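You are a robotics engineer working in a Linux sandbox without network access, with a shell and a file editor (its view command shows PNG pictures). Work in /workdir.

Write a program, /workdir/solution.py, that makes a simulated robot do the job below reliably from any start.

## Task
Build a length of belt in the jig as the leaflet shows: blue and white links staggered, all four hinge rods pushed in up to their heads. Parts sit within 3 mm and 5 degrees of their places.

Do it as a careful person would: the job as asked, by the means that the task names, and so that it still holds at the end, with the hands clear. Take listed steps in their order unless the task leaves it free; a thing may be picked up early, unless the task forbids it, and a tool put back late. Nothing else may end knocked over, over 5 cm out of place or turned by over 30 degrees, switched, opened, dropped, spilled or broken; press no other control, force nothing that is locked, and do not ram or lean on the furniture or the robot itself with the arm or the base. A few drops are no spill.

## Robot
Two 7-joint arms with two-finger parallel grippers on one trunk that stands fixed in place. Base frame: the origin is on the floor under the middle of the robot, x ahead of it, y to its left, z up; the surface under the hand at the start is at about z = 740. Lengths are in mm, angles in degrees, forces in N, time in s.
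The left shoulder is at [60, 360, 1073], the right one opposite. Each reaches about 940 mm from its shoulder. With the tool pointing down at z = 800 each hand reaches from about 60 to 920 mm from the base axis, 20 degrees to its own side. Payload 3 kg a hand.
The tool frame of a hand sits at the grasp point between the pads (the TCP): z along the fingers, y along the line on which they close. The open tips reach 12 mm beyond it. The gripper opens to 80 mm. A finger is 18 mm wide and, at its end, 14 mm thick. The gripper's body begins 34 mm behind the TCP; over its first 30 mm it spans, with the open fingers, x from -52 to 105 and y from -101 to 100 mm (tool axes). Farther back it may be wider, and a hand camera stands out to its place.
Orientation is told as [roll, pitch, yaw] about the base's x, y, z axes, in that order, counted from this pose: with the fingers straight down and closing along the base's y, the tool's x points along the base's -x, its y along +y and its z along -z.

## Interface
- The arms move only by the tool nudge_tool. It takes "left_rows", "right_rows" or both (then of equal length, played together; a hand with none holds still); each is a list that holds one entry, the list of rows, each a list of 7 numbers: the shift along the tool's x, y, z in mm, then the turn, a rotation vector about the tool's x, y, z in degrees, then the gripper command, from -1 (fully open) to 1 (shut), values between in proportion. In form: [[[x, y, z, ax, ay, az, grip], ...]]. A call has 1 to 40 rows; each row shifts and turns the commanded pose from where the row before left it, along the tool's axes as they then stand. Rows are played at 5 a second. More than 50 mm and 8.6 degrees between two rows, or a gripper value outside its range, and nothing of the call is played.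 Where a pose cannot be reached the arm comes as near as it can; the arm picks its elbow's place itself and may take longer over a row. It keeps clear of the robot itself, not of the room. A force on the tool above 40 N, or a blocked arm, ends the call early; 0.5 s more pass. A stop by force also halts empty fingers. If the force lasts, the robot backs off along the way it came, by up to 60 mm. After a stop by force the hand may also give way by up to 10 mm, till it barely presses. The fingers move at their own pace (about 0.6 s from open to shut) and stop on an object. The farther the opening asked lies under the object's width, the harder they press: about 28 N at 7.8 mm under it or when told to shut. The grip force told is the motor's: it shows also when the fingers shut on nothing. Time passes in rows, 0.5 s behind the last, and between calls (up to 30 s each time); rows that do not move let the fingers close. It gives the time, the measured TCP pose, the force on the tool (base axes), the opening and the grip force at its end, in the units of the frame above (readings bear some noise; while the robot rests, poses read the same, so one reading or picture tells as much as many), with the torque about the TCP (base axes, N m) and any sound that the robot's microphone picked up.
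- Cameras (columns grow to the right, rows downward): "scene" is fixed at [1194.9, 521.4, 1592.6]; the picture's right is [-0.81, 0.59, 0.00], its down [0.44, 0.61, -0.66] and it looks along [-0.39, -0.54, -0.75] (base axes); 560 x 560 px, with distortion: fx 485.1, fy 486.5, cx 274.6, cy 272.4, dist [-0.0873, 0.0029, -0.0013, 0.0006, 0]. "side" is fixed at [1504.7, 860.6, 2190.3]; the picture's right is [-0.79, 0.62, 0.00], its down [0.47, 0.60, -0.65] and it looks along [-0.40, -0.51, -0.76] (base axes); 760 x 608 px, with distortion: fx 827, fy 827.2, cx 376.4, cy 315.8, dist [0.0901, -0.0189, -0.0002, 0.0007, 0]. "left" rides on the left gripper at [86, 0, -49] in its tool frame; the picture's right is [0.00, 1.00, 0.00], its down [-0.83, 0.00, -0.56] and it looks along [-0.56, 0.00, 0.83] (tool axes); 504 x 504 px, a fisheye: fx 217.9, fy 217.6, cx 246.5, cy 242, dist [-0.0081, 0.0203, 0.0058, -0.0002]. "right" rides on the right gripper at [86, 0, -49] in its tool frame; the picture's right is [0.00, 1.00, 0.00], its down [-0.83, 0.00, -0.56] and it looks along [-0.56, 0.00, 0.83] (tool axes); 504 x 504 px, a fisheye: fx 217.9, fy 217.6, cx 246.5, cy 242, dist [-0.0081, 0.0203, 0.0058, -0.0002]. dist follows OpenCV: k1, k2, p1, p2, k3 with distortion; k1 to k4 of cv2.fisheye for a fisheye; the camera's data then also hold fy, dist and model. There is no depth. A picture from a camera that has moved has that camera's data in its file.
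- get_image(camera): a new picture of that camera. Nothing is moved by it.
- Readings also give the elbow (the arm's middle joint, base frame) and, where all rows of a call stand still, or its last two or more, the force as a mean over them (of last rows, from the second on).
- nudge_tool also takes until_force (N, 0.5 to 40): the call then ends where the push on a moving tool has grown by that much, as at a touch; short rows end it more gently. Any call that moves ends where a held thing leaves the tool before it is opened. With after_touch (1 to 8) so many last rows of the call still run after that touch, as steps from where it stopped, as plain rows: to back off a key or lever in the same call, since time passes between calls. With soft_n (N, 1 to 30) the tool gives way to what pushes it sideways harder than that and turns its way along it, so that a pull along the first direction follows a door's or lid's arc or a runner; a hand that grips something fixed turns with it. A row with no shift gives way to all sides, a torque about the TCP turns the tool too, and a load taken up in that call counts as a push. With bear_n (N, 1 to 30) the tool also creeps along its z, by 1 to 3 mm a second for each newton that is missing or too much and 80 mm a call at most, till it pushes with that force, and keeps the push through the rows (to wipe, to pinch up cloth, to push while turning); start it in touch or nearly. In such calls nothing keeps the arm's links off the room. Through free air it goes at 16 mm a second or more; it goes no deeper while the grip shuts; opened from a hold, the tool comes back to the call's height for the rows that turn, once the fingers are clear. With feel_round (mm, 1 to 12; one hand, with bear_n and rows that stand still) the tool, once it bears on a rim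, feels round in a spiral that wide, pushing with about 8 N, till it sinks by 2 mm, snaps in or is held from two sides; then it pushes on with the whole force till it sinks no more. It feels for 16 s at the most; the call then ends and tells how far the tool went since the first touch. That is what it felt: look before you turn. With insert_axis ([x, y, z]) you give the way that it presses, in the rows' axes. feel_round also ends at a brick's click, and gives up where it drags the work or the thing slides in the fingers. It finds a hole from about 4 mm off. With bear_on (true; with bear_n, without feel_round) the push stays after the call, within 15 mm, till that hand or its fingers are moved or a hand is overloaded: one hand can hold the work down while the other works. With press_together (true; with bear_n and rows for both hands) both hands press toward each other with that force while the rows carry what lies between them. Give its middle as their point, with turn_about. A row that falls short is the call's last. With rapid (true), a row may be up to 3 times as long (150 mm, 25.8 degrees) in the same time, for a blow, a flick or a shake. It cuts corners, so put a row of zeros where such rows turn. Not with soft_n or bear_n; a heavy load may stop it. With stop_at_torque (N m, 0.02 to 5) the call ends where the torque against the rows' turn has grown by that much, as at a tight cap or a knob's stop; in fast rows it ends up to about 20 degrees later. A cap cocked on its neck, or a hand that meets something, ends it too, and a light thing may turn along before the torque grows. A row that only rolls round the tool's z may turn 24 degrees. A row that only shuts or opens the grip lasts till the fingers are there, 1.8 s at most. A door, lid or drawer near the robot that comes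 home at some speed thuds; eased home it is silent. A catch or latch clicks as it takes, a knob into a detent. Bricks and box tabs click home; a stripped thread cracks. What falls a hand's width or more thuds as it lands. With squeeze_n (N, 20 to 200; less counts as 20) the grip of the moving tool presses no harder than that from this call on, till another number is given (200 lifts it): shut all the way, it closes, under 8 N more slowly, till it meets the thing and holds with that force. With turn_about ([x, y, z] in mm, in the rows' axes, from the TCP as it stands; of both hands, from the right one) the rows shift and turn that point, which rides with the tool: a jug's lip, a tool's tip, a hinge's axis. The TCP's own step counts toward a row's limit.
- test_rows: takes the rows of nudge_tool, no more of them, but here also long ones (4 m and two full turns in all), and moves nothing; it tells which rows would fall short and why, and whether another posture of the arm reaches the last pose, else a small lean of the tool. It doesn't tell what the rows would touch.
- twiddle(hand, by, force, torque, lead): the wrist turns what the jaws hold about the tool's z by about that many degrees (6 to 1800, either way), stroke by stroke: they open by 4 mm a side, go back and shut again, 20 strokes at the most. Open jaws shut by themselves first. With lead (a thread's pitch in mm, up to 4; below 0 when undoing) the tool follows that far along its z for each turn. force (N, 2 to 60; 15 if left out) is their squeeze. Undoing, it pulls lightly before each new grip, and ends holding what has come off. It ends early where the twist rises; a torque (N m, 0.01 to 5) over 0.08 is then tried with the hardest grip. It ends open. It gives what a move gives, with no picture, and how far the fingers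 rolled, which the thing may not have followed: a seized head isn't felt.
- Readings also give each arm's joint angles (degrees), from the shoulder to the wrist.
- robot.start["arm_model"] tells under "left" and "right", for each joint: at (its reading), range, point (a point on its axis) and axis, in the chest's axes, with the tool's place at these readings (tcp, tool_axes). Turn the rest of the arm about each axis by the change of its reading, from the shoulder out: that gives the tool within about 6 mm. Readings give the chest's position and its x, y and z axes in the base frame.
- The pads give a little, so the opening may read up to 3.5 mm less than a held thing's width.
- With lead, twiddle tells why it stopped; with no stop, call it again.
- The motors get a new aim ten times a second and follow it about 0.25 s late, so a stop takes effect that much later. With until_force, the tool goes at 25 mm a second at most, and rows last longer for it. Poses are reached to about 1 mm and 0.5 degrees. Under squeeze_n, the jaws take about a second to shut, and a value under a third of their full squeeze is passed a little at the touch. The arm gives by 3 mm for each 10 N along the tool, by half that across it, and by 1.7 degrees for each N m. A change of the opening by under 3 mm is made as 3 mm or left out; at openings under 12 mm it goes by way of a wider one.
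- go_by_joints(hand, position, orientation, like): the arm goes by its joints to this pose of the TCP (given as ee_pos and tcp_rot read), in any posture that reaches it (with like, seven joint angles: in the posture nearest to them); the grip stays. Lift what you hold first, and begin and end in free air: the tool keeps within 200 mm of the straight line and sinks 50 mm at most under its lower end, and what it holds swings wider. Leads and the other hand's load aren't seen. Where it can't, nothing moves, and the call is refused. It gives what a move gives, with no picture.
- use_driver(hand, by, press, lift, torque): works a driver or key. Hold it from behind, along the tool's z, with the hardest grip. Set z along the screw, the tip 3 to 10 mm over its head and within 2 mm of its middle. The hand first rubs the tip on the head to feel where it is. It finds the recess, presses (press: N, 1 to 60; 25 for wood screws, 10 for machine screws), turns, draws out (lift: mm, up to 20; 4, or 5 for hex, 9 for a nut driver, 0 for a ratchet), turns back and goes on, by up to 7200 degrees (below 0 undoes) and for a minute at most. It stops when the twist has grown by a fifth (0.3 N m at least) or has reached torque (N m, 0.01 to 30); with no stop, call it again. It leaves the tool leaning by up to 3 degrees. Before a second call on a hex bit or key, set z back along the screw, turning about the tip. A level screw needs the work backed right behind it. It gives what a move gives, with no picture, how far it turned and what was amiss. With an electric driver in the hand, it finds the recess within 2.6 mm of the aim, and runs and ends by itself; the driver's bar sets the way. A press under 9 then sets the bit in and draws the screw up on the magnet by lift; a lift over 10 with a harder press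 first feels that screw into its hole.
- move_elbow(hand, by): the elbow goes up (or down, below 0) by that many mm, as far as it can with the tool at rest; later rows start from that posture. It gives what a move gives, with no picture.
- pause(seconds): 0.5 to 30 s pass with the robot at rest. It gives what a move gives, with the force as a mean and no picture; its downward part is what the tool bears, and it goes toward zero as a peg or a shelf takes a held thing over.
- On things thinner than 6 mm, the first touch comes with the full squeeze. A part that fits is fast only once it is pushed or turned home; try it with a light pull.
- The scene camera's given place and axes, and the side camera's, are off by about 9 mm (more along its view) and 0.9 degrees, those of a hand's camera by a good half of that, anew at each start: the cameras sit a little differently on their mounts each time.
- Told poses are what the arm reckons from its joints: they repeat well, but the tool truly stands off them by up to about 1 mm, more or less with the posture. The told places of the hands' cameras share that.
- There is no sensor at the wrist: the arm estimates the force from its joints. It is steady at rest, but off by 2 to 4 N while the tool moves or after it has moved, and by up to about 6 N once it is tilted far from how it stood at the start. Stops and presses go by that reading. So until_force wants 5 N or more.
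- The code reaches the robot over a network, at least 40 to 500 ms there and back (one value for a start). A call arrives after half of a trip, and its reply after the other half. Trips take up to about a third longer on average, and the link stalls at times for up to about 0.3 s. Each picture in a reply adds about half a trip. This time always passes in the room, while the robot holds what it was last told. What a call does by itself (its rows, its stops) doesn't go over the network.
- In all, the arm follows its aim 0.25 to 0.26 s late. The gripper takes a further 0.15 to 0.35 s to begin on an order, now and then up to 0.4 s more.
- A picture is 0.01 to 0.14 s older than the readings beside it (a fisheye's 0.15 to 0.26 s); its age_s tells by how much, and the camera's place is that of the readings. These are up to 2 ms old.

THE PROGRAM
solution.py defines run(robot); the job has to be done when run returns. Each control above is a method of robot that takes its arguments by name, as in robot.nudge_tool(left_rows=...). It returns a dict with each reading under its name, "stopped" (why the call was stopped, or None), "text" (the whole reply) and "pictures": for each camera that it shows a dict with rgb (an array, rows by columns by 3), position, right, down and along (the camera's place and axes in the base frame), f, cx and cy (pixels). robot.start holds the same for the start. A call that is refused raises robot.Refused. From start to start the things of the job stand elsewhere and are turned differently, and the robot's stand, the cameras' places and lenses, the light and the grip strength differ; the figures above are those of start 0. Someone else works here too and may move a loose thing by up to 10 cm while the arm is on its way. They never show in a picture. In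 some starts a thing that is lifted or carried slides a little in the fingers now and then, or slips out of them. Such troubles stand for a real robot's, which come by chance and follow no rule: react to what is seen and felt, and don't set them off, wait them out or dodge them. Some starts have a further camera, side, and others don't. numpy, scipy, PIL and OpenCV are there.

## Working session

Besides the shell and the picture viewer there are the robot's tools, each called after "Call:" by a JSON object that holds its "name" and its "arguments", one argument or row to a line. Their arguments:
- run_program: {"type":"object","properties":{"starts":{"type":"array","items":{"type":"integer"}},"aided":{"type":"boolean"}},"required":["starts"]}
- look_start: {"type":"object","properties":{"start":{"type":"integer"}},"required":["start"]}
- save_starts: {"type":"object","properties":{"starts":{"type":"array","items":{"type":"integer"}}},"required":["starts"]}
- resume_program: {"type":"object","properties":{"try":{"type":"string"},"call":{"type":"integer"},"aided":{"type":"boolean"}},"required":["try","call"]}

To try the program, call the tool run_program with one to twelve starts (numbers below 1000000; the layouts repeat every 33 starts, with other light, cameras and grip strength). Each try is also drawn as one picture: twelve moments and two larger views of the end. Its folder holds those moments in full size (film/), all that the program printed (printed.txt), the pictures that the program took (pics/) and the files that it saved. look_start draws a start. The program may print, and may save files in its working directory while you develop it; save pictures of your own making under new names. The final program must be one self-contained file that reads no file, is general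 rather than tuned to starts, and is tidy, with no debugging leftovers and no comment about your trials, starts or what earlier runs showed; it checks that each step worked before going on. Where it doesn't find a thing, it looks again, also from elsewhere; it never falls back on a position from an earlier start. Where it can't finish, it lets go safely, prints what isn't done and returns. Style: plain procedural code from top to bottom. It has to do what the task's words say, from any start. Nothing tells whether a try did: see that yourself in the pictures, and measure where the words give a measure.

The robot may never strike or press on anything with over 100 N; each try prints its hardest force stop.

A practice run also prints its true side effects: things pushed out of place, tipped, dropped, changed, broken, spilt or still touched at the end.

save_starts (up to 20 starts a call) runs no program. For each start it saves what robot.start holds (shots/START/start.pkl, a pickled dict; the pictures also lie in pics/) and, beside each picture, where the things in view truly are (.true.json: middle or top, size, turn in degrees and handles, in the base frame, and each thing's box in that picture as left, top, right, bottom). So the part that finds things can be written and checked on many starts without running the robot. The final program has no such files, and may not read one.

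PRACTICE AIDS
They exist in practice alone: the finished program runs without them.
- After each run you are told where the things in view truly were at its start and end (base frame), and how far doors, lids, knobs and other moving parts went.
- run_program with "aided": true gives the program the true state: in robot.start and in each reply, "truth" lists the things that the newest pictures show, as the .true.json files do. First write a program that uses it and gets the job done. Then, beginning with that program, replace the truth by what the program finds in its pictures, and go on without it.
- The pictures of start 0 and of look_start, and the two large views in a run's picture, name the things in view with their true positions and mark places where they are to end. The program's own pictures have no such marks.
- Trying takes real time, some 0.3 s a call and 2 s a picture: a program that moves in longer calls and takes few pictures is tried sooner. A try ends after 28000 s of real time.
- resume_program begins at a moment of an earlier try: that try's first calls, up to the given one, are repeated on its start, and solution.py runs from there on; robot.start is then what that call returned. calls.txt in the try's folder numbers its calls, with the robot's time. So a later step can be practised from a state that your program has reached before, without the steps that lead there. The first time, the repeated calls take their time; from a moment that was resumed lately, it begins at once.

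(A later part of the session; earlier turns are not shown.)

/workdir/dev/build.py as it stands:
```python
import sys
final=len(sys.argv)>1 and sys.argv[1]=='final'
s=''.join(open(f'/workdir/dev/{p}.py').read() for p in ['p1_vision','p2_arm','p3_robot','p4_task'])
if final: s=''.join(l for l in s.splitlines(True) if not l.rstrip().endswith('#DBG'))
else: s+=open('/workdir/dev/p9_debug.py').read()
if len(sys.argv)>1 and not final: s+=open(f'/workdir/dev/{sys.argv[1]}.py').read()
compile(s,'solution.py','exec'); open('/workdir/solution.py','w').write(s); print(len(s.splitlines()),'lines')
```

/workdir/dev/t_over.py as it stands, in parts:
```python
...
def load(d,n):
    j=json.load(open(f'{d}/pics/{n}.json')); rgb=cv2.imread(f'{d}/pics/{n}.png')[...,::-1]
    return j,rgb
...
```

```bash
cd /workdir/dev; cat p3_robot.py; cat h_again.py; cat p9_debug.py
```

```text
# ---------------------------------------------------------------- moving the hands

LOW_THINGS = np.array([[0, 0, 1, -TABLE - 28]])     # a part may lie anywhere on the bench
TALL_THINGS = np.array([[0, 0, 1, -TABLE - 270]])   # and the leaflet may stand anywhere, till it is found


def measured(cell, hand):
    pose = frame(cell.reading[hand + "_ee_pos"])
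    pose[:3, :3] = Rotation.from_euler("xyz", cell.reading[hand + "_tcp_rot"], degrees=True).as_matrix()
    return pose @ DOWN


def apart(a, b):
    """The distance between two poses; a degree counts as a millimetre."""
    return max(norm(a[:3, 3] - b[:3, 3]), norm(turn_of(inv(a) @ b)))


def play(cell, hand, poses, still=2, **limits):
    """Takes the hand through the poses, one a row; tells whether nothing stopped it."""
    poses = np.array([cell.aim[hand], *poses])
    rows = [[*step[:3, 3], *turn_of(step)] for step in inv(poses[:-1]) @ poses[1:]] + [[0] * 6] * still
    rows = [[float(value) for value in row] + [1 - cell.opening[hand] / 40] for row in rows]
    for first in range(0, len(rows), 40):
        cell.reading = cell.robot.nudge_tool(**{hand + "_rows": [rows[first:first + 40]]}, **limits)
        if cell.reading["stopped"] or "out of reach" in cell.reading["text"]:  #DBG
            log(cell, hand, "STOP", (cell.reading["stopped"] or "out of reach")[:70], measured(cell, hand)[:3, 3], poses[-1][:3, 3], cell.reading[hand + "_wrist_force"])  #DBG
        if cell.reading["stopped"]:
            cell.aim[hand] = measured(cell, hand)
            return False
    fell_short = "out of reach" in cell.reading["text"] and apart(poses[-1], measured(cell, hand)) > 3
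    cell.aim[hand] = measured(cell, hand) if fell_short else poses[-1]
    return True


def line(cell, hand, goal, step):
    change = inv(cell.aim[hand]) @ goal
    shift, turn = change[:3, 3], turn_of(change)
    count = int(max(norm(shift) / step, norm(turn) / min(step, 6))) + 1
    return [cell.aim[hand] @ frame(shift * k / count, turn * k / count) for k in range(1, count + 1)]


def move(cell, hand, goal, step=15, still=2):
    return play(cell, hand, line(cell, hand, goal, step), still)


def rise(cell, hand, height):
    return move(cell, hand, raised(cell.aim[hand], height), 8, 0)


def creep(cell, hand, goal, force=8, step=3):
    """A slow, straight move that ends at a touch; gives the distance that is left."""
    play(cell, hand, line(cell, hand, goal, step), 1, until_force=force)
    return norm(goal[:3, 3] - measured(cell, hand)[:3, 3])


def settle(cell, hand, goal, tolerance=0.3):
    """Brings the measured pose onto the goal, against the friction of the joints; tells whether it came close."""
    going = move(cell, hand, goal)
    for repeat in range(5):
        error = inv(measured(cell, hand)) @ goal
        if not (going and tolerance < apart(error, frame()) < 8):
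            break
        going = move(cell, hand, cell.aim[hand] @ frame(0.8 * error[:3, 3], 0.8 * turn_of(error)), still=1)
    log(cell, hand, "settled", repeat, measured(cell, hand)[:3, 3] - goal[:3, 3], turn_of(measured(cell, hand) @ inv(goal)), "aim", cell.aim[hand][:3, 3] - goal[:3, 3])  #DBG
    close = going and apart(measured(cell, hand), goal) < 1.5
    cell.aim[hand] = goal if close else measured(cell, hand)
    return close


def set_fingers(cell, hand, opening):
    """Opens or shuts the fingers; gives the opening that they come to."""
    cell.opening[hand] = opening
    play(cell, hand, [], 4)
    return cell.reading[hand + "_opening"]


def holding(cell, hand):
    return cell.opening[hand] == 0 and cell.reading[hand + "_opening"] > 2.5


def fixtures(cell):
    """What stays where it is: the jig, the leaflet, the belt so far, the rods in it and the rod rest."""
    belt = [(LINK_PLACES[k][0], cell.jig @ flat(*LINK_PLACES[k][1:], 0)) for k in cell.laid]
    rods = [("rod", cell.jig @ flat(ROD_HOME + gap, y, 7)) for y, gap in cell.gaps.items()]
    return [("jig", cell.jig), ("leaflet", cell.leaflet)] + belt + rods + cell.rests


def obstacles(cell, but=None):
    if cell.leaflet is None:
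        return [TALL_THINGS]
    return solids_of(fixtures(cell) + [(part.kind, part.pose) for part in cell.loose if part is not but])


def follow(cell, hand, poses, angles, solids, carried):
    """Goes along a route by the joints, in strides as long as are clear; tells whether nothing stopped it."""
    here = 0
    while here < len(poses) - 1:
        for there in range(min(here + 16, len(poses) - 1), here, -1):
            stride = np.linspace(angles[here], angles[there], 3 * (there - here))
            if lift_needed(hand, stride, solids, carried).max() < 2:
                break
        turns = Rotation.from_matrix((poses[there] @ DOWN)[:3, :3]).as_euler("xyz", degrees=True)
        try:
            cell.reading = cell.robot.go_by_joints(hand=hand, position=poses[there, :3, 3].tolist(),
                                                   orientation=turns.tolist(), like=angles[there].tolist())
            cell.aim[hand] = measured(cell, hand) if cell.reading["stopped"] else poses[there]
            log(cell, hand, "  stride", here, there, len(poses) - 1, measured(cell, hand)[:3, 3] - poses[there, :3, 3], np.array(cell.reading[hand + "_joint angles"]) - angles[there], ("STOP " + cell.reading["stopped"][:70]) if cell.reading["stopped"] else "")  #DBG
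        except cell.robot.Refused:
            import sys; log(cell, hand, "  REFUSED", here, there, poses[there, :3, 3], angles[there], str(sys.exc_info()[1])[:160])  #DBG
            play(cell, hand, [*line(cell, hand, poses[here], 15), *poses[here + 1:there + 1]], 0)
        if cell.reading["stopped"]:
            return False
        here = there
    return True


def travel(cell, hand, goal, work=(), part=None):
    """Brings the hand to the goal, or as low over it as is clear; tells whether nothing stopped it.

    The other hand makes way, and the elbow is set for the poses of the work with the part.
    """
    other = HANDS[hand == "left"]
    if apart(goal, parking(hand)) > 1:
        park(cell, other)
    half, held = cell.opening[hand] / 2 + 17, part if holding(cell, hand) else None
    carried = [box(-10, 10, -half, half, -10, 12)] + ([place(inv(held.grip), UNDERSIDES[held.kind])] if held else [])
    solids = obstacles(cell, held) + [LOW_THINGS]
    swing = min(SWINGS, key=lambda swing: effort(hand, work or [goal], obstacles(cell, part), [swing]).max())
    ends = np.array([cell.reading[hand + "_joint angles"], joints_for(hand, goal[None], swing)[0][0]])
    lift = max(lift_needed(hand, ends, solids, carried)[1], 0)
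    for berth in (16, 8, 0):
        if lift_needed(hand, ends, widened(solids, berth)[:2], carried).max() < 50:
            break
    solids = widened(solids, berth)
    poses, angles = route(hand, station(hand, cell.aim[hand], ends[0]), station(hand, goal, ends[1]), solids, carried)
    log(cell, hand, "travel", goal[:3, 3], yaw_of(goal), "rows", len(poses), "top", poses[:, 2, 3].max(), "swing", swing, "lift", lift, "berth", berth)  #DBG
    return (move(cell, hand, poses[0], 12, 0) and follow(cell, hand, poses, angles, solids, carried)
            and move(cell, hand, raised(goal, min(lift, poses[-1, 2, 3] - goal[2, 3]))))


def parking(hand):
    return tool_at(430, 500 * SIDE[hand], TABLE + 330, -15 * SIDE[hand])


def park(cell, hand):
    for repeat in range(3):
        if apart(cell.aim[hand], parking(hand)) > 20:
            travel(cell, hand, parking(hand))


# ---------------------------------------------------------------- looking

OVERVIEWS = [(500, 290, 0), (770, 230, 0), (420, 180, -100), (640, 450, 0), (700, 170, -130), (400, 480, 60)]


def camera_pose(picture):
    pose = frame(picture["position"])
    pose[:3, :3] = Rotation.from_matrix(np.array([picture[key] for key in ("right", "down", "along")]).T).as_matrix()
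    return pose


def view_of(cell, hand, picture):
    tool = measured(cell, hand)
    return dict(picture, image=picture["rgb"].astype(np.float32), hand=hand, tool=tool, eye=tool @ cell.mount[hand],
                gripper=gripper_planes(cell.reading[hand + "_opening"]), fields={})


def look(cell, hand):
    return view_of(cell, hand, cell.robot.get_image(camera=hand)["pictures"][hand])


def vantage(cell, hand, point, height, twist):
    """A pose within reach from which the hand's camera sees the point from about this height."""
    yaw, towards = heading_of(hand, point) + SIDE[hand] * twist, np.r_[unit((shoulder_of(hand) - point)[:2]), 0]
    choices = list(itertools.product((0, 20, -20, 40, -40), (0, 15), (0, 25, 50, 80, 120, 180), (0, 50, 120, 200)))
    poses = np.array([tool_at(*(point + back * towards + (0, 0, up)), yaw + turn, pitch)
                      for turn, pitch, back, up in choices]) @ frame((0.65 * height - 86, 0, 49 - height))
    angles, misses = joints_for(hand, poses, 0)
    costs = np.minimum(strain(hand, angles, misses), 500) + misses + abs(np.array(choices)) @ (0.5, 0.5, 0.6, 1)
    costs += 4 * np.maximum(lift_needed(hand, angles, obstacles(cell), [box(-10, 10, -57, 57, 0, 12)]) + 30, 0)
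    return poses[costs.argmin()]


def look_at(cell, hand, point, height, twist=-40):
    cell.opening[hand] = 80
    travel(cell, hand, vantage(cell, hand, point, height, twist))
    return look(cell, hand)


def overview(cell, hand, x, y, yaw):
    """A picture from high over the bench, where nothing is in the hand's way."""
    cell.opening[hand] = 80
    travel(cell, hand, tool_at(x, SIDE[hand] * y, TABLE + 325, SIDE[hand] * yaw))
    return look(cell, hand)


def screens(cell, but=None):
    """The fixed things that may hide a part."""
    return [(kind, pose) for kind, pose in fixtures(cell) if kind in SHAPES and (but is None or apart(pose, but) > 10)]


def jig_in(cell, view, others=()):
    """The jig's pose as this picture shows it, if it shows enough of it; else its known pose."""
    others = screens(cell, cell.jig) + list(others)
    pose, quality = max((fit([view], "jig", raised(cell.jig, height), (2, 2, 1.5, 0.2, 0.2, 0.4), others)
                         for height in (0, -1.5, 1.5)), key=lambda entry: entry[1])
    mark(cell, view, "jig", pose)  #DBG
    log(cell, view["hand"], "  jig", (inv(cell.jig) @ pose)[:3, 3], turn_of(inv(cell.jig) @ pose), quality)  #DBG
    return pose if quality > 0.4 else cell.jig


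def calibrate(cell, views, doubt):
    """Finds how the cameras sit on the hands and where the jig is, from pictures of the jig."""
    sightings, others, freedom = [], [("leaflet", cell.leaflet)], (5, 5, 5, 1, 1, 2)
    for view in views:
        pose, quality = max((best_fit([view], "jig", [raised(cell.jig, height)], 1.5 * doubt, others, freedom)
                             for height in np.linspace(-doubt, doubt, 9)), key=lambda entry: entry[1])
        pose, quality = fit([view], "jig", pose, freedom, others)
        log(cell, view["hand"], "sighting", pose[:3, 3], quality)  #DBG
        if quality > 0.4 and in_sight(view, place(pose, SHAPES["jig"]["points"]), others).mean() > 0.6:
            sightings.append((view, inv(view["eye"]) @ pose))

    def unpack(values):
        mounts = {hand: cell.told_mount[hand] @ frame(*change)
                  for hand, change in zip(HANDS, values[:12].reshape(2, 2, 3))}
        return mounts, flat(values[12], values[13], TABLE + JIG_HEIGHT, values[14])

    def errors(values):
        mounts, jig = unpack(values)
        terms = [values[:12] / np.tile((5, 5, 5, 0.5, 0.5, 0.5), 2)]
        for view, seen in sightings:
            miss, far = inv(jig) @ view["tool"] @ mounts[view["hand"]] @ seen, (norm(seen[:3, 3]) / 300) ** 2
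            terms += [miss[:3, 3] / (0.4 + 0.5 * far), turn_of(miss) / (0.12 + 0.12 * far)]
        return np.concatenate(terms)

    solution = least_squares(errors, np.r_[np.zeros(12), cell.jig[:2, 3], yaw_of(cell.jig)], loss="soft_l1")
    cell.mount, cell.jig = unpack(solution.x)
    log(cell, "", "calibrated", solution.x, "rms", np.sqrt(np.mean(solution.fun[12:] ** 2)))  #DBG
    for view in views:
        view["eye"] = view["tool"] @ cell.mount[view["hand"]]


def overlaps(a, b):
    """Whether two finds take up the same room, so that only one of them can be real."""
    cores = [place(part.pose, [(-x, 0, 0) for x in range(0, 160, 10)] if part.kind == "rod" else
                   [(x, 0, 7) for x in np.linspace(-1, 1, 7) * (12.5 * CELLS[part.kind] - 15)]) for part in (a, b)]
    return norm((cores[0][:, None] - cores[1])[..., :2], axis=2).min() < (14 if "rod" in (a.kind, b.kind) else 32)


def lacking(cell):
    """The kinds of part of which fewer are known than are still needed."""
    needed = [kind for k, (kind, _, _) in enumerate(LINK_PLACES) if k not in cell.laid]
    needed += ["rod" for y in HINGES if y not in cell.gaps]
    known = [needed_as(part.kind) for part in cell.loose]
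    return [kind for kind in ("blue", "rod", "white") if known.count(kind) < needed.count(kind)]


def take_stock(cell, views):
    """Adds the lacking parts that these pictures show on the bench to those that are known."""
    for kind in lacking(cell):
        finds, others = [], screens(cell)
        for view in views:
            found = find_rods(view, others) if kind == "rod" else find_links(view, kind, TABLE, others)
            finds += [(quality - norm(pose[:3, 3] - view["eye"][:3, 3]) / 2000, pose) for pose, quality in found]
        for score, pose in sorted(finds, key=lambda find: -find[0]):
            part = SimpleNamespace(kind=kind, pose=pose, score=score, misses=0)
            doubted = [other for other in cell.doubted if other.kind == kind and apart(other.pose, pose) < 10]
            if (kind in lacking(cell) and not doubted and not any(overlaps(part, known) for known in cell.loose)
                    and room_at(solids_of(fixtures(cell)[:2]), pose[:3, 3] + (0, 0, 3)) > 3):
                cell.loose.append(part)
                log(cell, "", "found", kind, pose[:3, 3], yaw_of(pose), score)  #DBG


def survey(cell, overviews=OVERVIEWS):
    """Looks over the bench, from one place after another, till no part is lacking."""
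    for first, hand in itertools.product(range(0, len(overviews), 2), HANDS):
        for x, y, yaw in overviews[first:first + 2]:
            if lacking(cell):
                take_stock(cell, [overview(cell, hand, x, y, yaw)])


def get_bearings(cell):
    """Finds the jig and the leaflet, calibrates the cameras and finds the parts; tells whether the jig was found."""
    views = [view_of(cell, hand, cell.reading["pictures"][hand]) for hand in HANDS]
    for first in range(0, len(OVERVIEWS), 2):
        views += [overview(cell, hand, *spot) for hand in HANDS for spot in OVERVIEWS[first:first + 2]]
        jig, quality = find_jig(views)
        if quality > 0.4:
            break
    else:
        return False
    cell.jig = flat(*jig[:2, 3], TABLE + JIG_HEIGHT, yaw_of(jig))
    cell.leaflet = find_leaflet(views, cell.jig)
    log(cell, "", "jig", jig[:3, 3], yaw_of(jig), quality, "leaflet", cell.leaflet[:3, 3], yaw_of(cell.leaflet))  #DBG
    close = [look_at(cell, hand, cell.jig[:3, 3], 150, twist) for hand in HANDS[::-1] for twist in (60, -40, -140)]
    for doubt in (16, 4):
        calibrate(cell, views + close, doubt)
    cell.leaflet = find_leaflet(views, cell.jig)
    log(cell, "", "leaflet", cell.leaflet[:3, 3], yaw_of(cell.leaflet))  #DBG
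    take_stock(cell, views[2:] + close[1::3])
    survey(cell, OVERVIEWS[2:])
    cell.rests = [("rest", part.pose) for part in cell.loose if part.kind == "rod" and on_rest(part.pose)]
    return True


# test hook: begins afresh from the middle of a try
fresh_run = inner_run


def inner_run(robot):
    left = robot.get_image(camera="left")
    right = robot.get_image(camera="right")
    robot.start = dict(robot.pause(seconds=0.5), pictures=dict(left=left["pictures"]["left"], right=right["pictures"]["right"]), **{'arm_model': {'left': {'at': [6.33, -6.42, 4.05, 135.53, 0.56, 50.83, 10.03], 'range': [[-164.0, 164.0], [-99.0, 99.0], [-164.0, 164.0], [6.0, 174.0], [-164.0, 164.0], [-33.0, 179.0], [-209.0, 119.0]], 'point': [[60.0, 360.0, 0.0], [60.0, 360.0, 0.0], [24.9, 363.9, 314.0], [105.5, 349.1, 323.2], [450.0, 287.6, 144.9], [450.0, 287.6, 144.9], [536.8, 272.3, 38.0]], 'axis': [[0.0, 0.0, -1.0], [0.1103, 0.9939, 0.0], [0.1111, -0.0123, -0.9937], [0.1797, 0.9837, 0.0079], [-0.764, 0.1345, 0.631], [0.1737, 0.9848, 0.0003], [-0.0008, -0.0002, 1.0]], 'slides': [False, False, False, False, False, False, False], 'tcp': [536.8, 272.3, -62.0], 'tool_axes': [[-1.0, -0.0004, -0.0008], [-0.0004, 1.0, 0.0002], [0.0008, 0.0002, -1.0]]}, 'right': {'at': [4.87, 0.57, 4.22, 124.09, -0.07, 55.31, 9.12], 'range': [[-164.0, 164.0], [-99.0, 99.0], [-164.0, 164.0], [6.0, 174.0], [-164.0, 164.0], [-33.0, 179.0], [-209.0, 119.0]], 'point': [[60.0, -360.0, 0.0], [60.0, -360.0, 0.0], [63.1, -359.7, 316.0], [144.6, -346.7, 315.2], [502.8, -289.3, 164.7], [502.8, -289.3, 164.7], [589.7, -275.3, 57.7]], 'axis': [[0.0, 0.0, 1.0], [-0.0849, 0.9964, 0.0], [0.0099, 0.0008, 1.0], [-0.158, 0.9874, 0.0007], [0.8122, 0.1304, -0.5687], [-0.1587, 0.9873, -0.0002], [0.0006, -0.0001, -1.0]], 'slides': [False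, False, False, False, False, False, False], 'tcp': [589.8, -275.3, -42.3], 'tool_axes': [[-1.0, -0.0002, -0.0006], [-0.0002, 1.0, -0.0001], [0.0006, -0.0001, -1.0]]}}, 'chest position': [-0.1, 0.1, 1072.8], 'chest axes': [[1.0, 0.0004, 0.0], [-0.0004, 1.0, 0.0], [0.0, 0.0, 1.0]]})
    fresh_run(robot)


def start_rod(cell, y):
    cell.gaps[y] = 0
    return True


import pickle, time, traceback
KEPT = []
T0 = time.time()
LOG = open("log.txt", "w") if __name__ != "offline" else None
CALLS = []
FALLEN = []


class Spy:
    def __init__(self, robot):
        self.inner, self.start, self.Refused = robot, robot.start, robot.Refused

    def __getattr__(self, name):
        def call(**arguments):
            reply = getattr(self.inner, name)(**arguments)
            CALLS.append((name, arguments, {k: v for k, v in reply.items() if k != "pictures"}))
            for text in reply["text"].split("\n"):
                if any(word in text for word in ("leant", "thud", "blocked", "left the", "sound", "click", "knock")):
                    print(f"{reply['clock']:.0f}s call {len(CALLS)} NOTE", text[:200], file=LOG, flush=True)
            return reply
        return call


def log(cell, hand, *items):
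    def show(v):
        if isinstance(v, (float, np.floating)): return f"{v:.2f}"
        if isinstance(v, np.ndarray): return "[" + " ".join(f"{x:.1f}" for x in v.ravel()) + "]"
        return str(v)
    print(f"{cell.reading['clock']:.0f}s c{len(CALLS)} #{len(KEPT)} {hand[:1]}", *map(show, items), file=LOG, flush=True)


def keep(cell, view):
    view["number"] = len(KEPT)
    KEPT.append(dict({k: v for k, v in view.items() if k not in ("image", "fields")}, marks=[], laid=list(cell.laid), jig=cell.jig, leaflet=cell.leaflet, clock=cell.reading["clock"]))


def mark(cell, view, kind, pose):
    KEPT[view["number"]]["marks"].append((kind, pose))


inner_run, inner_look = run, look


def look(cell, hand):
    view = inner_look(cell, hand)
    keep(cell, view)
    return view


def run(robot):
    try:
        inner_run(Spy(robot))
    finally:
        print("real time", round(time.time() - T0), "cpu", round(time.process_time()))
        pickle.dump(FALLEN, open("fallen.pkl", "wb"))
        pickle.dump(KEPT, open("views.pkl", "wb"))
        pickle.dump(({k: v for k, v in robot.start.items() if k != "pictures"}, CALLS), open("calls.pkl", "wb"))
```

```bash
cd /workdir/dev; cat t_sweep.py; python3 build.py h_again; ls ../runs | tail -20
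```

```text
from t_plan import *
rng=np.random.default_rng(0)
for s in (7,0,9,16,17,22,23,24,27,30,31,18,19):
    jig,leaf,links,rods=scene(s); fixed=[('jig',jig),('leaflet',leaf)]+rods+[('rest',p) for k,p in rods]
    dist=lambda p:min(norm((p[:3,3]-shoulder_of(h))[:2]) for h in HANDS)
    i=max(range(len(links)),key=lambda i:dist(links[i][1])); kind,p=links[i]; out=[]
    for mv in (50,75,100):
        h=min(HANDS,key=lambda h:norm(p[:3,3]-shoulder_of(h))); a=np.radians(heading_of(h,p[:3,3])+rng.uniform(-25,25))
        q=frame((mv*np.cos(a),mv*np.sin(a),0))@p; rest=links[:i]+links[i+1:]; sol=solids_of(fixed+rest)
        t=time.time()
        if loose_grips(kind,q,sol): out.append(f'{dist(q):.0f}:grip'); continue
        pl=plan_sweep(kind,q,[SimpleNamespace(pose=P) for k,P in rest if k=='blue'],sol)
        out.append(f'{dist(q):.0f}:'+(f'{pl.hand[0]} c{pl.cost:.0f} b{50-(inv(pl.end)@pl.stroke[-1])[0,3]:.0f} s{wrap(yaw_of(pl.stroke[0])-heading_of(pl.hand,q[:3,3])-180):.0f} ->{dist(pl.end):.0f} p{ang(pl.grip)} ({time.time()-t:.0f}s)' if pl.cost<np.inf else 'FAIL'))
    print(s,kind,' | '.join(out),flush=True)
1849 lines
034_start32
035_start305
035_start307
035_start311
035_start313
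036_start528
036_start529
036_start530
036_start532
036_start534
036_start535
036_start537
036_start538
036_start540
036_start542
036_start543
036_start545
037_start535
038_start535
039_start535
```

Call:
{"name": "resume_program", "arguments": {
  "try": "036_start535",
  "call": 61
}}

```text
start 535: the program ran to its end; ended at 958 s after 500 calls; force stops 0; side effects: none; picture: runs/040_start535/film.png
truly, at the start (base frame, mm): long belt link middle [865.0, -240.0, 754.0], turned -107.0 degrees; short belt link middle [741.0, -291.0, 754.0], turned -109.0 degrees; long belt link middle [646.0, -221.0, 754.0], turned -101.0 degrees; short belt link middle [872.0, -5.0, 754.0], turned -101.0 degrees; long belt link middle [461.0, -341.0, 754.0], turned -120.0 degrees; short belt link middle [701.0, -459.0, 754.0], turned -59.0 degrees; long belt link middle [640.0, 144.0, 754.0], turned 101.0 degrees; short belt link middle [380.0, 259.0, 754.0], turned -41.0 degrees; hinge rod middle [731.0, 342.0, 759.0], turned 117.0 degrees; hinge rod middle [701.0, 327.0, 759.0], turned 117.0 degrees; hinge rod middle [670.0, 312.0, 759.0], turned 117.0 degrees; hinge rod middle [640.0, 296.0, 759.0], turned 117.0 degrees; rod rest middle [688.0, 314.0, 750.0], turned 117.0 degrees; belt leaflet middle [393.0, -30.0, 873.0], turned 107.0 degrees
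truly, at the end (base frame, mm): long belt link middle [603.0, -4.0, 784.0], turned -90.0 degrees; short belt link middle [679.0, -80.0, 784.0], turned -90.0 degrees; long belt link middle [717.0, -55.0, 784.0], turned -90.0 degrees; short belt link middle [641.0, 20.0, 784.0], turned -90.0 degrees; long belt link middle [641.0, -55.0, 784.0], turned -90.0 degrees; short belt link middle [717.0, 20.0, 784.0], turned -90.0 degrees; long belt link middle [679.0, -5.0, 784.0], turned 90.0 degrees; short belt link middle [603.0, -79.0, 784.0], turned -90.0 degrees; hinge rod middle [731.0, 342.0, 759.0], turned 117.0 degrees; hinge rod middle [701.0, 327.0, 759.0], turned 117.0 degrees; hinge rod middle [670.0, 312.0, 759.0], turned 117.0 degrees; hinge rod middle [640.0, 296.0, 759.0], turned 117.0 degrees
real time 913 cpu 84
```

```bash
cd /workdir/runs/040_start535; grep -v -E "stride|settled|  jig|travel" log.txt | cut -c1-220 | head -120
```

```text
204s c53 #10 l sighting [659.4 -22.6 777.0] 0.80
204s c53 #10 r sighting [667.7 -28.1 758.4] 0.61
204s c53 #10 l sighting [653.2 -27.2 775.1] 0.68
204s c53 #10 l sighting [653.2 -27.8 774.4] 0.66
204s c53 #10 r sighting [662.1 -35.8 762.6] 0.63
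204s c53 #10 r sighting [663.6 -34.6 762.3] 0.69
204s c53 #10 r sighting [660.5 -35.8 763.8] 0.78
204s c53 #10 r sighting [665.9 -28.0 764.0] 0.80
204s c53 #10 r sighting [657.4 -23.9 763.8] 0.85
204s c53 #10 l sighting [653.5 -30.7 778.5] 0.80
204s c53 #10 l sighting [660.4 -22.3 778.6] 0.78
204s c53 #10 l sighting [667.5 -30.9 778.5] 0.87
204s c53 #10  calibrated [-1.1 0.6 10.7 -0.1 -0.3 -0.2 4.6 0.2 -7.2 -0.1 0.1 0.1 660.3 -29.6 90.0] rms 0.57
204s c53 #10 l sighting [660.3 -29.6 769.7] 0.79
204s c53 #10 r sighting [659.4 -30.9 771.4] 0.59
204s c53 #10 l sighting [660.3 -30.7 769.0] 0.68
204s c53 #10 l sighting [660.2 -31.1 767.4] 0.65
204s c53 #10 r sighting [658.9 -30.3 769.7] 0.63
204s c53 #10 r sighting [660.4 -29.1 768.8] 0.69
204s c53 #10 r sighting [659.9 -29.7 770.0] 0.78
204s c53 #10 r sighting [660.0 -29.6 770.2] 0.80
204s c53 #10 r sighting [660.0 -29.4 770.0] 0.85
204s c53 #10 l sighting [660.5 -29.5 770.2] 0.80
204s c53 #10 l sighting [660.4 -29.4 770.2] 0.78
204s c53 #10 l sighting [660.5 -29.6 770.1] 0.87
204s c53 #10  calibrated [-1.1 0.6 10.7 -0.1 -0.3 -0.2 4.7 0.2 -7.1 -0.1 0.1 0.1 660.2 -29.6 90.0] rms 0.49
204s c53 #10  leaflet [484.2 -3.4 740.0] 106.45
204s c53 #10  found blue [640.8 144.2 740.0] 100.51 0.68
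204s c53 #10  found blue [646.8 -220.7 740.0] 78.42 0.68
204s c53 #10  found blue [461.2 -341.9 740.0] 59.94 0.66
204s c53 #10  found blue [864.6 -240.2 740.0] 72.61 0.58
204s c53 #10  found rod [637.4 377.8 759.1] 116.52 0.73
204s c53 #10  found rod [698.1 408.2 759.1] 116.37 0.72
204s c53 #10  found rod [606.4 363.2 759.0] 116.71 0.69
204s c53 #10  found rod [667.4 393.4 759.0] 116.74 0.63
204s c53 #10  found white [701.1 -459.0 740.0] 120.42 0.68
204s c53 #10  found white [925.1 -36.0 740.0] 81.37 0.67
204s c53 #10  found white [380.3 259.8 740.0] 138.54 0.66
204s c53 #10  found white [741.8 -291.6 740.0] 70.45 0.62
204s c53 #10 r PLAN SWEEP [925.1 -36.0 740.0] cost -33.93 [864.6 -240.2 740.0] to [832.4 66.8 743.0] slant 8.00 [30.0 65.6 0.0] [0.0 42.0 0.0]
239s c62 #11 r close blue [864.7 -239.3 740.0] 72.67 moved 0.86 0.84 aslant [0.0 0.0 -0.0] [0.0 -0.1 0.0] 0.84
244s c64 #11 r down 0.34 [0.2 -0.3 -0.0]
246s c65 #11 r gripped 5.40 24.10 [2.9, 2.8, -2.2]
251s c68 #11 r   REFUSED 6 7 [897.6 -125.7 810.2] [17.3 70.6 0.0 58.2 38.1 12.2 119.0] it found no way there; nothing moved
253s c69 #11 r STOP out of reach [895.3 -130.2 810.0] [897.6 -125.7 810.2] [1.6, 0.7, -0.2]
254s call 70 NOTE the right upper arm leant on something, up to 27 N
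254s c71 #12 r in hand blue [-0.1 -0.3 -0.6] [-0.9 0.2 0.0] 0.91 0.91
258s call 72 NOTE the right upper arm leant on something, up to 24 N
258s c72 #12 r STOP out of reach [896.6 -127.1 782.4] [897.4 -125.5 774.9] [0.9, 1.8, -2.2]
260s call 73 NOTE the right forearm leant on something, up to 19 N
266s c78 #13 r in hand blue [1.5 0.1 -2.1] [0.3 -3.5 -0.1] 0.86 0.86
269s c80 #13 r set down blue [864.2 -240.4 739.9] [-210.6 -204.2 -30.1]
273s c82 #13 r FIND AGAIN white [925.1 -36.0 740.0]
283s c88 #14  found white [926.0 -36.4 740.0] 80.36 0.65
283s c88 #14 r PLAN SWEEP [926.0 -36.4 740.0] cost -32.91 [864.6 -240.2 740.0] to [833.4 66.4 743.0] slant 8.00 [30.0 65.7 0.0] [0.0 42.0 0.0]
298s c94 #15 r close blue [864.1 -240.3 740.0] -107.61 moved 0.47 0.88 aslant [0.0 -0.1 -0.1] [-0.4 0.0 -0.1] 0.91
302s c96 #15 r down 0.51 [-0.0 0.3 -0.4]
304s c97 #15 r gripped 5.40 24.20 [2.6, 2.1, -1.5]
309s c100 #15 r   REFUSED 6 7 [898.5 -126.2 810.2] [17.2 70.8 0.0 57.9 37.7 12.3 119.0] it found no way there; nothing moved
311s c101 #15 r STOP out of reach [896.4 -131.2 810.3] [898.5 -126.2 810.2] [1.5, 1.4, -1.7]
312s c102 #15 r STOP out of reach [897.4 -129.6 811.3] [898.5 -126.2 810.2] [3.0, 1.8, -0.8]
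312s c103 #16 r in hand blue [0.0 -0.1 -0.2] [-0.8 0.3 -0.2] 0.88 0.88
315s c104 #16 r STOP out of reach [896.7 -127.9 793.8] [898.6 -126.0 774.7] [1.1, 1.0, -0.7]
324s c110 #17 r in hand blue [0.1 -0.1 0.1] [0.0 -0.2 0.1] 0.84 0.84
328s c112 #17 r set down blue [864.8 -239.9 740.1] [-210.1 -204.7 -29.9]
332s c114 #17 r FIND AGAIN white [926.0 -36.4 740.0]
342s c120 #18  found white [925.7 -36.7 740.0] 80.30 0.61
342s c120 #18 r PLAN SWEEP [925.7 -36.7 740.0] cost -33.39 [864.6 -240.2 740.0] to [833.1 66.2 743.0] slant 8.00 [30.0 65.7 0.0] [0.0 42.0 0.0]
356s c126 #19 r close blue [864.5 -239.8 740.0] -107.78 moved 0.41 0.84 aslant [-0.0 -0.0 -0.1] [-0.0 -0.0 0.0] 0.84
360s c128 #19 r down 0.29 [0.1 0.0 0.3]
362s c129 #19 r gripped 5.40 23.90 [2.9, 2.0, -0.4]
368s c132 #19 r   REFUSED 6 7 [898.2 -126.4 810.2] [17.2 70.7 0.0 58.1 37.9 12.3 119.0] it found no way there; nothing moved
369s c133 #19 r STOP out of reach [896.4 -131.9 809.4] [898.2 -126.4 810.2] [0.3, 1.1, -2.1]
370s c134 #19 r STOP out of reach [896.9 -128.3 810.9] [898.2 -126.4 810.2] [0.2, 1.0, -2.1]
370s c135 #20 r in hand blue [-0.1 -0.3 -0.6] [-0.9 0.3 0.0] 0.88 0.88
374s call 136 NOTE the right forearm leant on something, up to 9 N
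374s c136 #20 r STOP out of reach [896.6 -128.2 783.4] [898.1 -126.1 775.0] [0.8, 1.1, -2.5]
376s call 137 NOTE the right forearm leant on something, up to 10 N
381s c142 #21 r in hand blue [2.1 0.1 -3.3] [0.2 -4.2 -0.1] 0.82 0.82
385s c144 #21 r set down blue [864.7 -240.2 740.0] [-210.5 -204.6 -30.0]
389s c146 #21 r FIND AGAIN white [925.7 -36.7 740.0]
399s c152 #22  found white [925.2 -36.9 740.0] 80.69 0.62
399s c152 #22 r PLAN SWEEP [925.2 -36.9 740.0] cost -34.64 [864.6 -240.2 740.0] to [819.2 52.1 743.0] slant 16.00 [40.0 66.1 0.0] [0.0 42.0 0.0]
413s c158 #23 r close blue [864.8 -240.2 740.0] -107.52 moved 0.24 0.86 aslant [0.0 -0.2 -0.0] [-1.0 -0.0 0.0] 0.86
417s c160 #23 r down 0.24 [0.0 0.0 -0.2]
419s c161 #23 r gripped 5.40 24.30 [1.2, 3.4, -2.1]
426s c166 #24 r in hand blue [0.1 -0.2 -0.0] [-0.9 0.1 0.0] 0.89 0.89
435s c168 #24 r   swept [-1.1 -0.3 0.4]
441s c174 #26 r in hand blue [0.0 0.0 0.1] [0.1 -0.1 -0.1] 0.86 0.86
445s c176 #26 r set down blue [865.0 -240.1 740.1] [-210.4 -204.9 -29.9]
449s c178 #26 r FIND AGAIN white [819.2 52.1 740.0]
458s c184 #27  found white [848.0 49.1 740.0] 66.26 0.63
458s c184 #27 l PLAN 0 white [848.0 49.1 740.0] cost 105.71 [15.3 -29.5 53.5] 0.00 to [800.4 138.3 740.0]
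483s c193 #28 l close white [848.6 49.2 740.0] 66.53 moved 0.66 0.77 aslant [0.2 0.2 0.2] [-0.1 -0.0 0.0] 0.77
488s c195 #28 l down 0.43 [-0.4 -0.1 -0.0]
490s c196 #28 l gripped 5.40 23.50 [0.4, 0.1, -1.5]
494s c200 #29 l in hand white [-13.4 0.3 0.2] [0.4 0.4 0.9] 0.50 0.69
499s c202 #29 l set down white [800.4 137.9 740.4] [167.6 -140.1 -29.6]
502s c204 #29 r PLAN 0 blue [646.8 -220.7 740.0] cost 13.78 [0.0 0.0 0.0] 0.00 to [717.2 -54.6 770.0]
520s c213 #30 r close blue [646.3 -220.3 740.0] 78.34 moved 0.59 0.91 aslant [0.2 -0.1 -0.3] [-0.4 -0.2 0.0] 0.89
524s c215 #30 r down 0.34 [0.3 -0.1 0.1]
526s c216 #30 r gripped 5.40 24.60 [0.4, -1.2, 1.2]
532s c221 #31 r in hand blue [-0.2 -0.0 -0.1] [0.3 -0.1 -0.1] 0.83 0.83
542s c230 #32 r in hand blue [-0.0 0.0 -0.0] [0.0 0.1 0.0] 0.81 0.81
553s c237 #32 r lowered [0.3 0.1 0.5] [0.9, -0.1, -0.2]
557s c240 #33 r SEAT 0 [0.3 -0.2 -0.2] [-0.2 -0.0 -0.3] 0.92
557s c240 #33 r PLAN 1 white [701.1 -459.0 740.0] cost 14.58 [0.0 0.0 0.0] 0.00 to [717.3 20.4 770.0]
566s c245 #34 r close white [701.1 -458.6 740.0] 120.69 moved 0.34 0.86 aslant [-0.3 0.1 0.3] [0.3 1.0 0.1] 0.82
570s c247 #34 r down 0.38 [0.2 -0.3 0.1]
572s c248 #34 r gripped 5.40 23.90 [1.0, -0.3, 0.9]
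579s c253 #35 r in hand white [0.0 -0.1 0.1] [-0.2 -0.2 -0.1] 0.74 0.74
589s c262 #36 r in hand white [0.1 0.0 -0.2] [-0.1 0.1 0.0] 0.79 0.79
599s c268 #36 r lowered [0.6 0.2 -0.0] [0.1, -2.2, 0.3]
603s c271 #37 r SEAT 1 [-0.0 -0.6 0.1] [-0.0 0.6 -0.2] 0.85
603s c271 #37 r PLAN 2 white [741.8 -291.6 740.0] cost 15.24 [0.0 0.0 0.0] 0.00 to [679.2 -79.6 770.0]
612s c275 #38 r close white [741.7 -291.2 740.0] 70.55 moved 0.41 0.88 aslant [0.4 -0.1 -0.6] [-0.2 -0.1 -0.1] 0.88
618s c279 #38 r down 0.82 [-0.8 0.1 -0.3]
620s c280 #38 r gripped 5.40 23.90 [0.2, -1.1, 1.4]
627s c285 #39 r in hand white [-0.2 -0.0 1.0] [0.2 -0.5 -0.1] 0.79 0.79
638s c294 #40 r in hand white [-0.0 -0.0 -0.2] [-0.1 0.3 -0.1] 0.84 0.84
```

View /workdir/runs/040_start535/film.png

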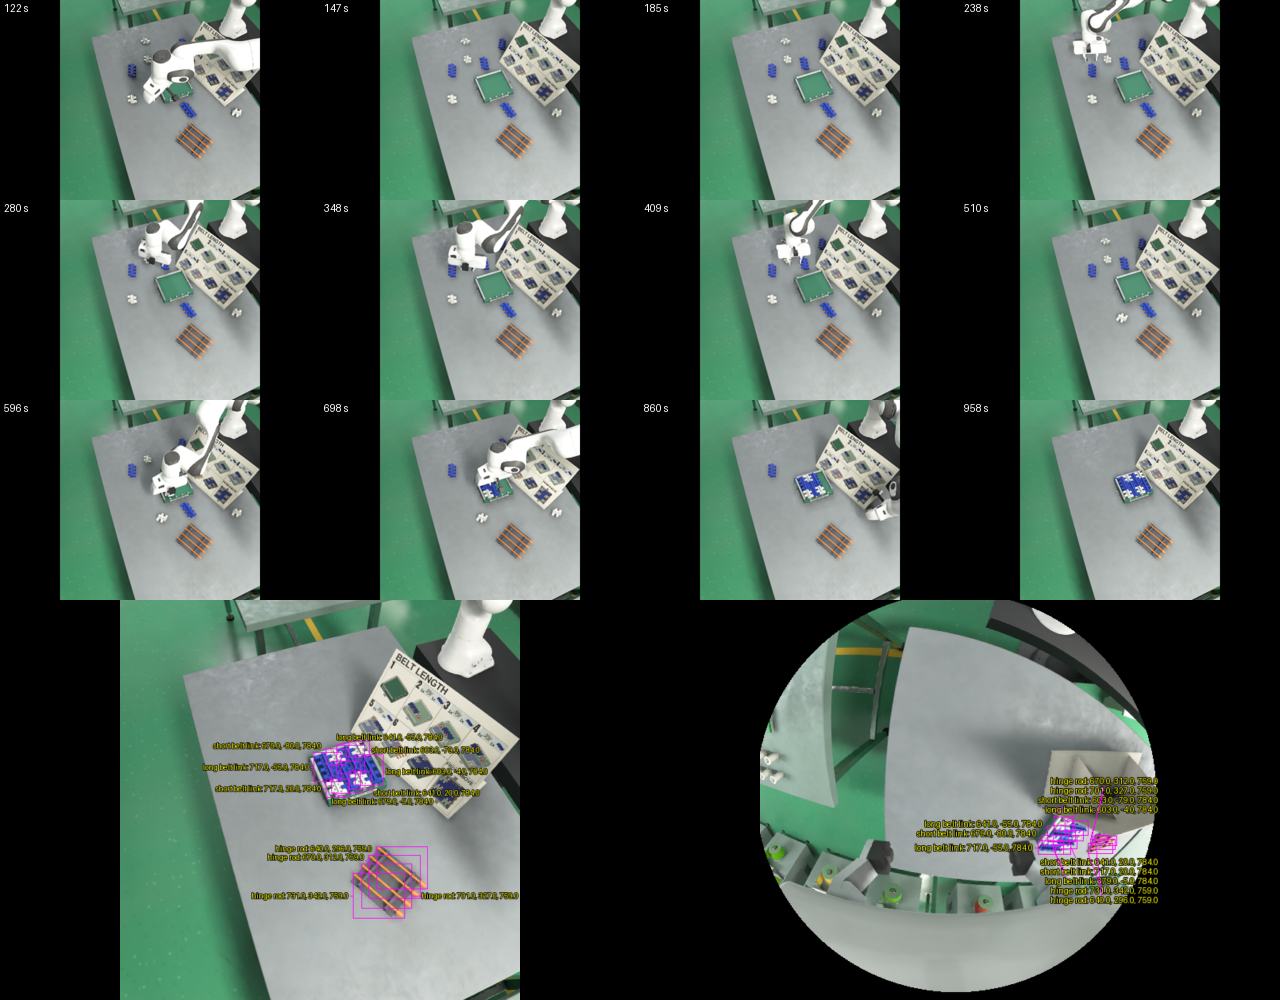

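```bash
cd /workdir/runs/040_start535; grep -n -E "^(24[0-9]|25[0-9]|26[0-9]|41[0-9]|42[0-9]|43[0-9]|44[0-9])s" log.txt | cut -c1-260; python3 - <<'E'
import pickle
s,c=pickle.load(open('calls.pkl','rb'))
for i in range(66,76):
    n,a,r=c[i]; print(i+1,n,r['right_joint angles'],r['right_elbow'],r['right_ee_pos']); print('   ',r['text'][:500].replace('\n',' | '))
E
```

```text
77:241s c63 #11 r settled 0 [-0.4 -0.2 0.2] [0.1 -0.0 0.0] aim [0.0 -0.0 -0.0]
78:244s c64 #11 r down 0.34 [0.2 -0.3 -0.0]
79:246s c65 #11 r gripped 5.40 24.10 [2.9, 2.8, -2.2]
80:246s c65 #11 r travel [897.6 -125.7 810.2] -151.47 rows 8 top 810.24 swing 0 lift 0 berth 16
81:249s c67 #11 r   stride 0 4 7 [0.1 -0.6 0.3] [-0.0 -0.1 -0.0 0.1 0.0 0.1 -0.3] 
82:251s c68 #11 r   stride 4 6 7 [0.1 0.1 0.1] [-0.0 -0.0 -0.0 -0.1 -0.8 0.2 0.8] 
83:251s c68 #11 r   REFUSED 6 7 [897.6 -125.7 810.2] [17.3 70.6 0.0 58.2 38.1 12.2 119.0] it found no way there; nothing moved
84:253s c69 #11 r STOP out of reach [895.3 -130.2 810.0] [897.6 -125.7 810.2] [1.6, 0.7, -0.2]
85:254s call 70 NOTE the right upper arm leant on something, up to 27 N
86:254s c71 #12 r in hand blue [-0.1 -0.3 -0.6] [-0.9 0.2 0.0] 0.91 0.91
87:258s call 72 NOTE the right upper arm leant on something, up to 24 N
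88:258s c72 #12 r STOP out of reach [896.6 -127.1 782.4] [897.4 -125.5 774.9] [0.9, 1.8, -2.2]
89:260s call 73 NOTE the right forearm leant on something, up to 19 N
90:260s c73 #12 r travel [853.2 -275.4 807.9] -107.42 rows 12 top 845.02 swing 0 lift 0 berth 16
91:263s c75 #12 r   stride 0 7 11 [0.1 0.4 0.5] [-0.8 -0.1 1.4 -0.0 -1.5 -0.7 0.6] 
92:264s c76 #12 r   stride 7 11 11 [-0.1 -0.5 -0.5] [-0.3 -0.0 0.6 0.1 -0.7 -0.3 0.3] 
93:266s c78 #13 r in hand blue [1.5 0.1 -2.1] [0.3 -3.5 -0.1] 0.86 0.86
94:268s c79 #13 r settled 0 [-0.7 -0.3 0.1] [-0.1 -0.1 -0.0] aim [-0.0 0.0 0.0]
95:269s c80 #13 r set down blue [864.2 -240.4 739.9] [-210.6 -204.2 -30.1]
165:410s c155 #22 r   stride 16 32 40 [-0.3 0.0 0.4] [0.1 -0.1 0.1 0.1 0.1 -0.2 -0.1] 
166:411s c156 #22 r   stride 32 40 40 [-0.0 -0.4 -0.2] [-0.2 0.1 0.3 -0.2 -0.6 0.1 0.5] 
167:413s c158 #23 r close blue [864.8 -240.2 740.0] -107.52 moved 0.24 0.86 aslant [0.0 -0.2 -0.0] [-1.0 -0.0 0.0] 0.86
168:415s c159 #23 r settled 0 [-0.4 0.0 0.1] [-0.1 0.2 0.0] aim [-0.0 0.0 0.0]
169:417s c160 #23 r down 0.24 [0.0 0.0 -0.2]
170:419s c161 #23 r gripped 5.40 24.30 [1.2, 3.4, -2.1]
171:419s c161 #23 r travel [902.6 -135.8 810.2] -143.52 rows 8 top 810.24 swing 0 lift 0 berth 16
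172:423s c163 #23 r   stride 0 4 7 [0.2 -0.2 -0.4] [0.2 0.1 -0.3 -0.1 0.0 0.1 0.4] 
173:424s c164 #23 r   stride 4 7 7 [0.1 -0.0 0.2] [1.9 0.2 -3.3 -0.6 4.3 1.1 -0.5] 
174:426s c166 #24 r in hand blue [0.1 -0.2 -0.0] [-0.9 0.1 0.0] 0.89 0.89
175:435s c168 #24 r   swept [-1.1 -0.3 0.4]
176:437s c170 #25 r travel [853.3 -275.2 807.4] -107.41 rows 11 top 819.36 swing 0 lift 0 berth 16
177:440s c172 #25 r   stride 0 10 10 [-0.1 -1.4 -0.4] [-0.5 0.1 0.6 -0.2 -0.9 -0.1 0.6] 
178:441s c174 #26 r in hand blue [0.0 0.0 0.1] [0.1 -0.1 -0.1] 0.86 0.86
179:443s c175 #26 r settled 0 [-0.5 -0.1 0.3] [0.2 0.0 -0.2] aim [0.0 0.0 0.0]
180:445s c176 #26 r set down blue [865.0 -240.1 740.1] [-210.4 -204.9 -29.9]
181:449s c178 #26 r FIND AGAIN white [819.2 52.1 740.0]
182:449s c178 #26 r travel [761.6 -6.6 896.0] 68.49 rows 45 top 896.00 swing 0 lift 0 berth 16
67 go_by_joints [10.2, 63.5, 0.7, 66.0, 59.0, 27.4, 94.2] [374.0, -302.1, 1139.9] [878.9, -190.1, 810.1]
    clock: 249.4 | left_ee_pos: [430.2, 500.2, 1069.8] | left_tcp_rot: [-0.1, 0.0, -15.1] | left_wrist_force: [0.6, -1.6, -2.9] | left_wrist_torque: [0.15, 0.03, -0.21] | left_opening: 80.0 | left_grasp_force: 0.0 | left_joint angles: [-20.9, -26.6, 0.1, 145.8, 0.2, 60.8, -35.9] | left_elbow: [-2.9, 336.0, 1392.9] | right_ee_pos: [878.9, -190.1, 810.1] | right_tcp_rot: [0.2, 42.0, -132.2] | right_wrist_force: [2.2, 0.4, -1.9] | right_wrist_torque: [-0.19, -0.05, -0.16] | right_opening: 5.4 | right_grasp_force: 23.8 | right_joint
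68 go_by_joints [15.5, 67.8, 0.2, 61.2, 49.6, 16.6, 116.9] [372.0, -273.0, 1115.9] [891.4, -146.9, 809.9]
    clock: 250.9 | left_ee_pos: [430.0, 500.3, 1069.8] | left_tcp_rot: [-0.1, 0.0, -15.1] | left_wrist_force: [1.0, -0.1, -1.7] | left_wrist_torque: [-0.03, 0.11, -0.16] | left_opening: 80.0 | left_grasp_force: 0.0 | left_joint angles: [-20.9, -26.6, 0.1, 145.8, 0.1, 60.8, -36.0] | left_elbow: [-3.1, 336.1, 1391.9] | right_ee_pos: [891.4, -146.9, 809.9] | right_tcp_rot: [0.0, 41.7, -145.2] | right_wrist_force: [1.9, 1.1, -2.1] | right_wrist_torque: [-0.22, 0.0, 0.07] | right_opening: 5.4 | right_grasp_force: 24.5 | right_joint a
69 nudge_tool [30.9, 73.8, -25.7, 55.6, 74.7, 23.3, 119.1] [356.0, -224.0, 1090.0] [895.3, -130.2, 810.0]
    clock: 252.6 | left_ee_pos: [430.1, 500.3, 1069.8] | left_tcp_rot: [-0.1, 0.0, -15.1] | left_wrist_force: [-0.2, 0.2, -1.9] | left_wrist_torque: [-0.06, -0.08, -0.19] | left_opening: 80.0 | left_grasp_force: 0.0 | left_joint angles: [-20.9, -26.6, 0.1, 145.8, 0.1, 60.8, -35.9] | left_elbow: [-3.1, 336.1, 1391.9] | right_ee_pos: [895.3, -130.2, 810.0] | right_tcp_rot: [-0.2, 41.8, -150.2] | right_wrist_force: [1.6, 0.7, -0.2] | right_wrist_torque: [-0.07, 0.12, -0.02] | right_opening: 5.4 | right_grasp_force: 24.2 | right_joi
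70 nudge_tool [37.9, 78.5, -41.2, 54.5, 89.8, 29.3, 118.9] [346.9, -204.9, 1074.9] [896.7, -127.0, 813.9]
    clock: 253.9 | left_ee_pos: [429.8, 500.3, 1070.0] | left_tcp_rot: [-0.1, -0.1, -15.1] | left_wrist_force: [0.8, -0.2, -2.6] | left_mean force: [0.77, -0.09, -2.54] | left_wrist_torque: [0.04, 0.0, -0.18] | left_opening: 80.0 | left_grasp_force: 0.2 | left_joint angles: [-20.9, -26.6, 0.1, 145.8, 0.1, 60.8, -36.0] | left_elbow: [-3.1, 336.1, 1391.9] | right_ee_pos: [896.7, -127.0, 813.9] | right_tcp_rot: [0.2, 42.3, -150.4] | right_wrist_force: [1.2, 2.5, -1.6] | right_mean force: [1.35, 2.14, -0.9] | right_wrist_torque: [Traceback (most recent call last):
  File "<stdin>", line 4, in <module>
KeyError: 'right_joint angles'
```

```bash
cd /workdir/runs; grep -c REFUSED 03*/log.txt 02[6-9]*/log.txt | grep -v ":0"; echo; grep -H "leant" 0[23]*/log.txt | cut -c1-160 | tail -30; echo; grep -l leant */calls.txt | tail -20; head -5 036_start535/calls.txt
```

```text
034_start313/log.txt:107s call 54 NOTE the left forearm leant on something, up to 6 N

1 0.9 s nudge_tool
2 3.1 s go_by_joints
3 4.4 s nudge_tool
4 5.6 s nudge_tool
5 6.9 s go_by_joints
```

```bash
cd /workdir/runs; ls 0[123]*/log.txt | wc -l; grep -l REFUSED */log.txt; grep -H "leant" */log.txt | cut -c1-160 | tail -30; grep -B6 -A4 leant 034_start313/log.txt | cut -c1-200
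```

```text
90
040_start535/log.txt
010_start40/log.txt:107s call 35 NOTE the left forearm leant on something, up to 32 N
010_start40/log.txt:109s call 36 NOTE the left forearm leant on something, up to 35 N
010_start40/log.txt:110s call 37 NOTE the left forearm leant on something, up to 22 N
010_start40/log.txt:112s call 39 NOTE the left forearm leant on something, up to 20 N
010_start40/log.txt:114s call 40 NOTE the left forearm leant on something, up to 30 N
010_start40/log.txt:306s call 150 NOTE the right forearm leant on something, up to 19 N
010_start40/log.txt:310s call 151 NOTE the right forearm leant on something, up to 14 N
010_start49/log.txt:104s call 34 NOTE the right upper arm leant on something, up to 41 N
034_start313/log.txt:107s call 54 NOTE the left forearm leant on something, up to 6 N
040_start535/log.txt:254s call 70 NOTE the right upper arm leant on something, up to 27 N
040_start535/log.txt:258s call 72 NOTE the right upper arm leant on something, up to 24 N
040_start535/log.txt:260s call 73 NOTE the right forearm leant on something, up to 19 N
040_start535/log.txt:374s call 136 NOTE the right forearm leant on something, up to 9 N
040_start535/log.txt:376s call 137 NOTE the right forearm leant on something, up to 10 N
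74s c52 #10  found white [767.4 180.5 740.0] 105.22 0.74
74s c52 #10  found white [875.9 -43.4 740.0] 85.83 0.60
74s c52 #10  found white [800.0 -289.6 740.0] 85.22 0.55
74s c52 #10  found white [874.8 -377.1 740.0] 62.33 0.43
74s c52 #10 l TESTFLIP [548.9 431.8 740.0] [598.2 299.9 740.0] 90.00
74s c52 #10 l travel [544.3 397.2 816.1] -97.63 rows 19 top 871.00 swing 0 lift 0 berth 16
107s call 54 NOTE the left forearm leant on something, up to 6 N
107s c54 #10 l   stride 0 16 18 [-0.5 -0.1 0.1] [0.3 -0.2 -0.4 0.2 0.2 -0.5 -0.1] 
108s c55 #10 l   stride 16 18 18 [-0.2 0.1 0.3] [0.1 -0.1 -0.2 0.1 0.3 -0.2 -0.2] 
109s c57 #11 l close blue [549.4 431.3 740.0] 82.53 moved 0.74 0.80 aslant [0.0 -0.3 -0.1] [-1.7 0.1 0.1] 0.89
111s c58 #11 l settled 0 [-0.3 -0.0 -0.4] [-0.2 0.1 -0.1] aim [0.0 0.0 0.0]
```

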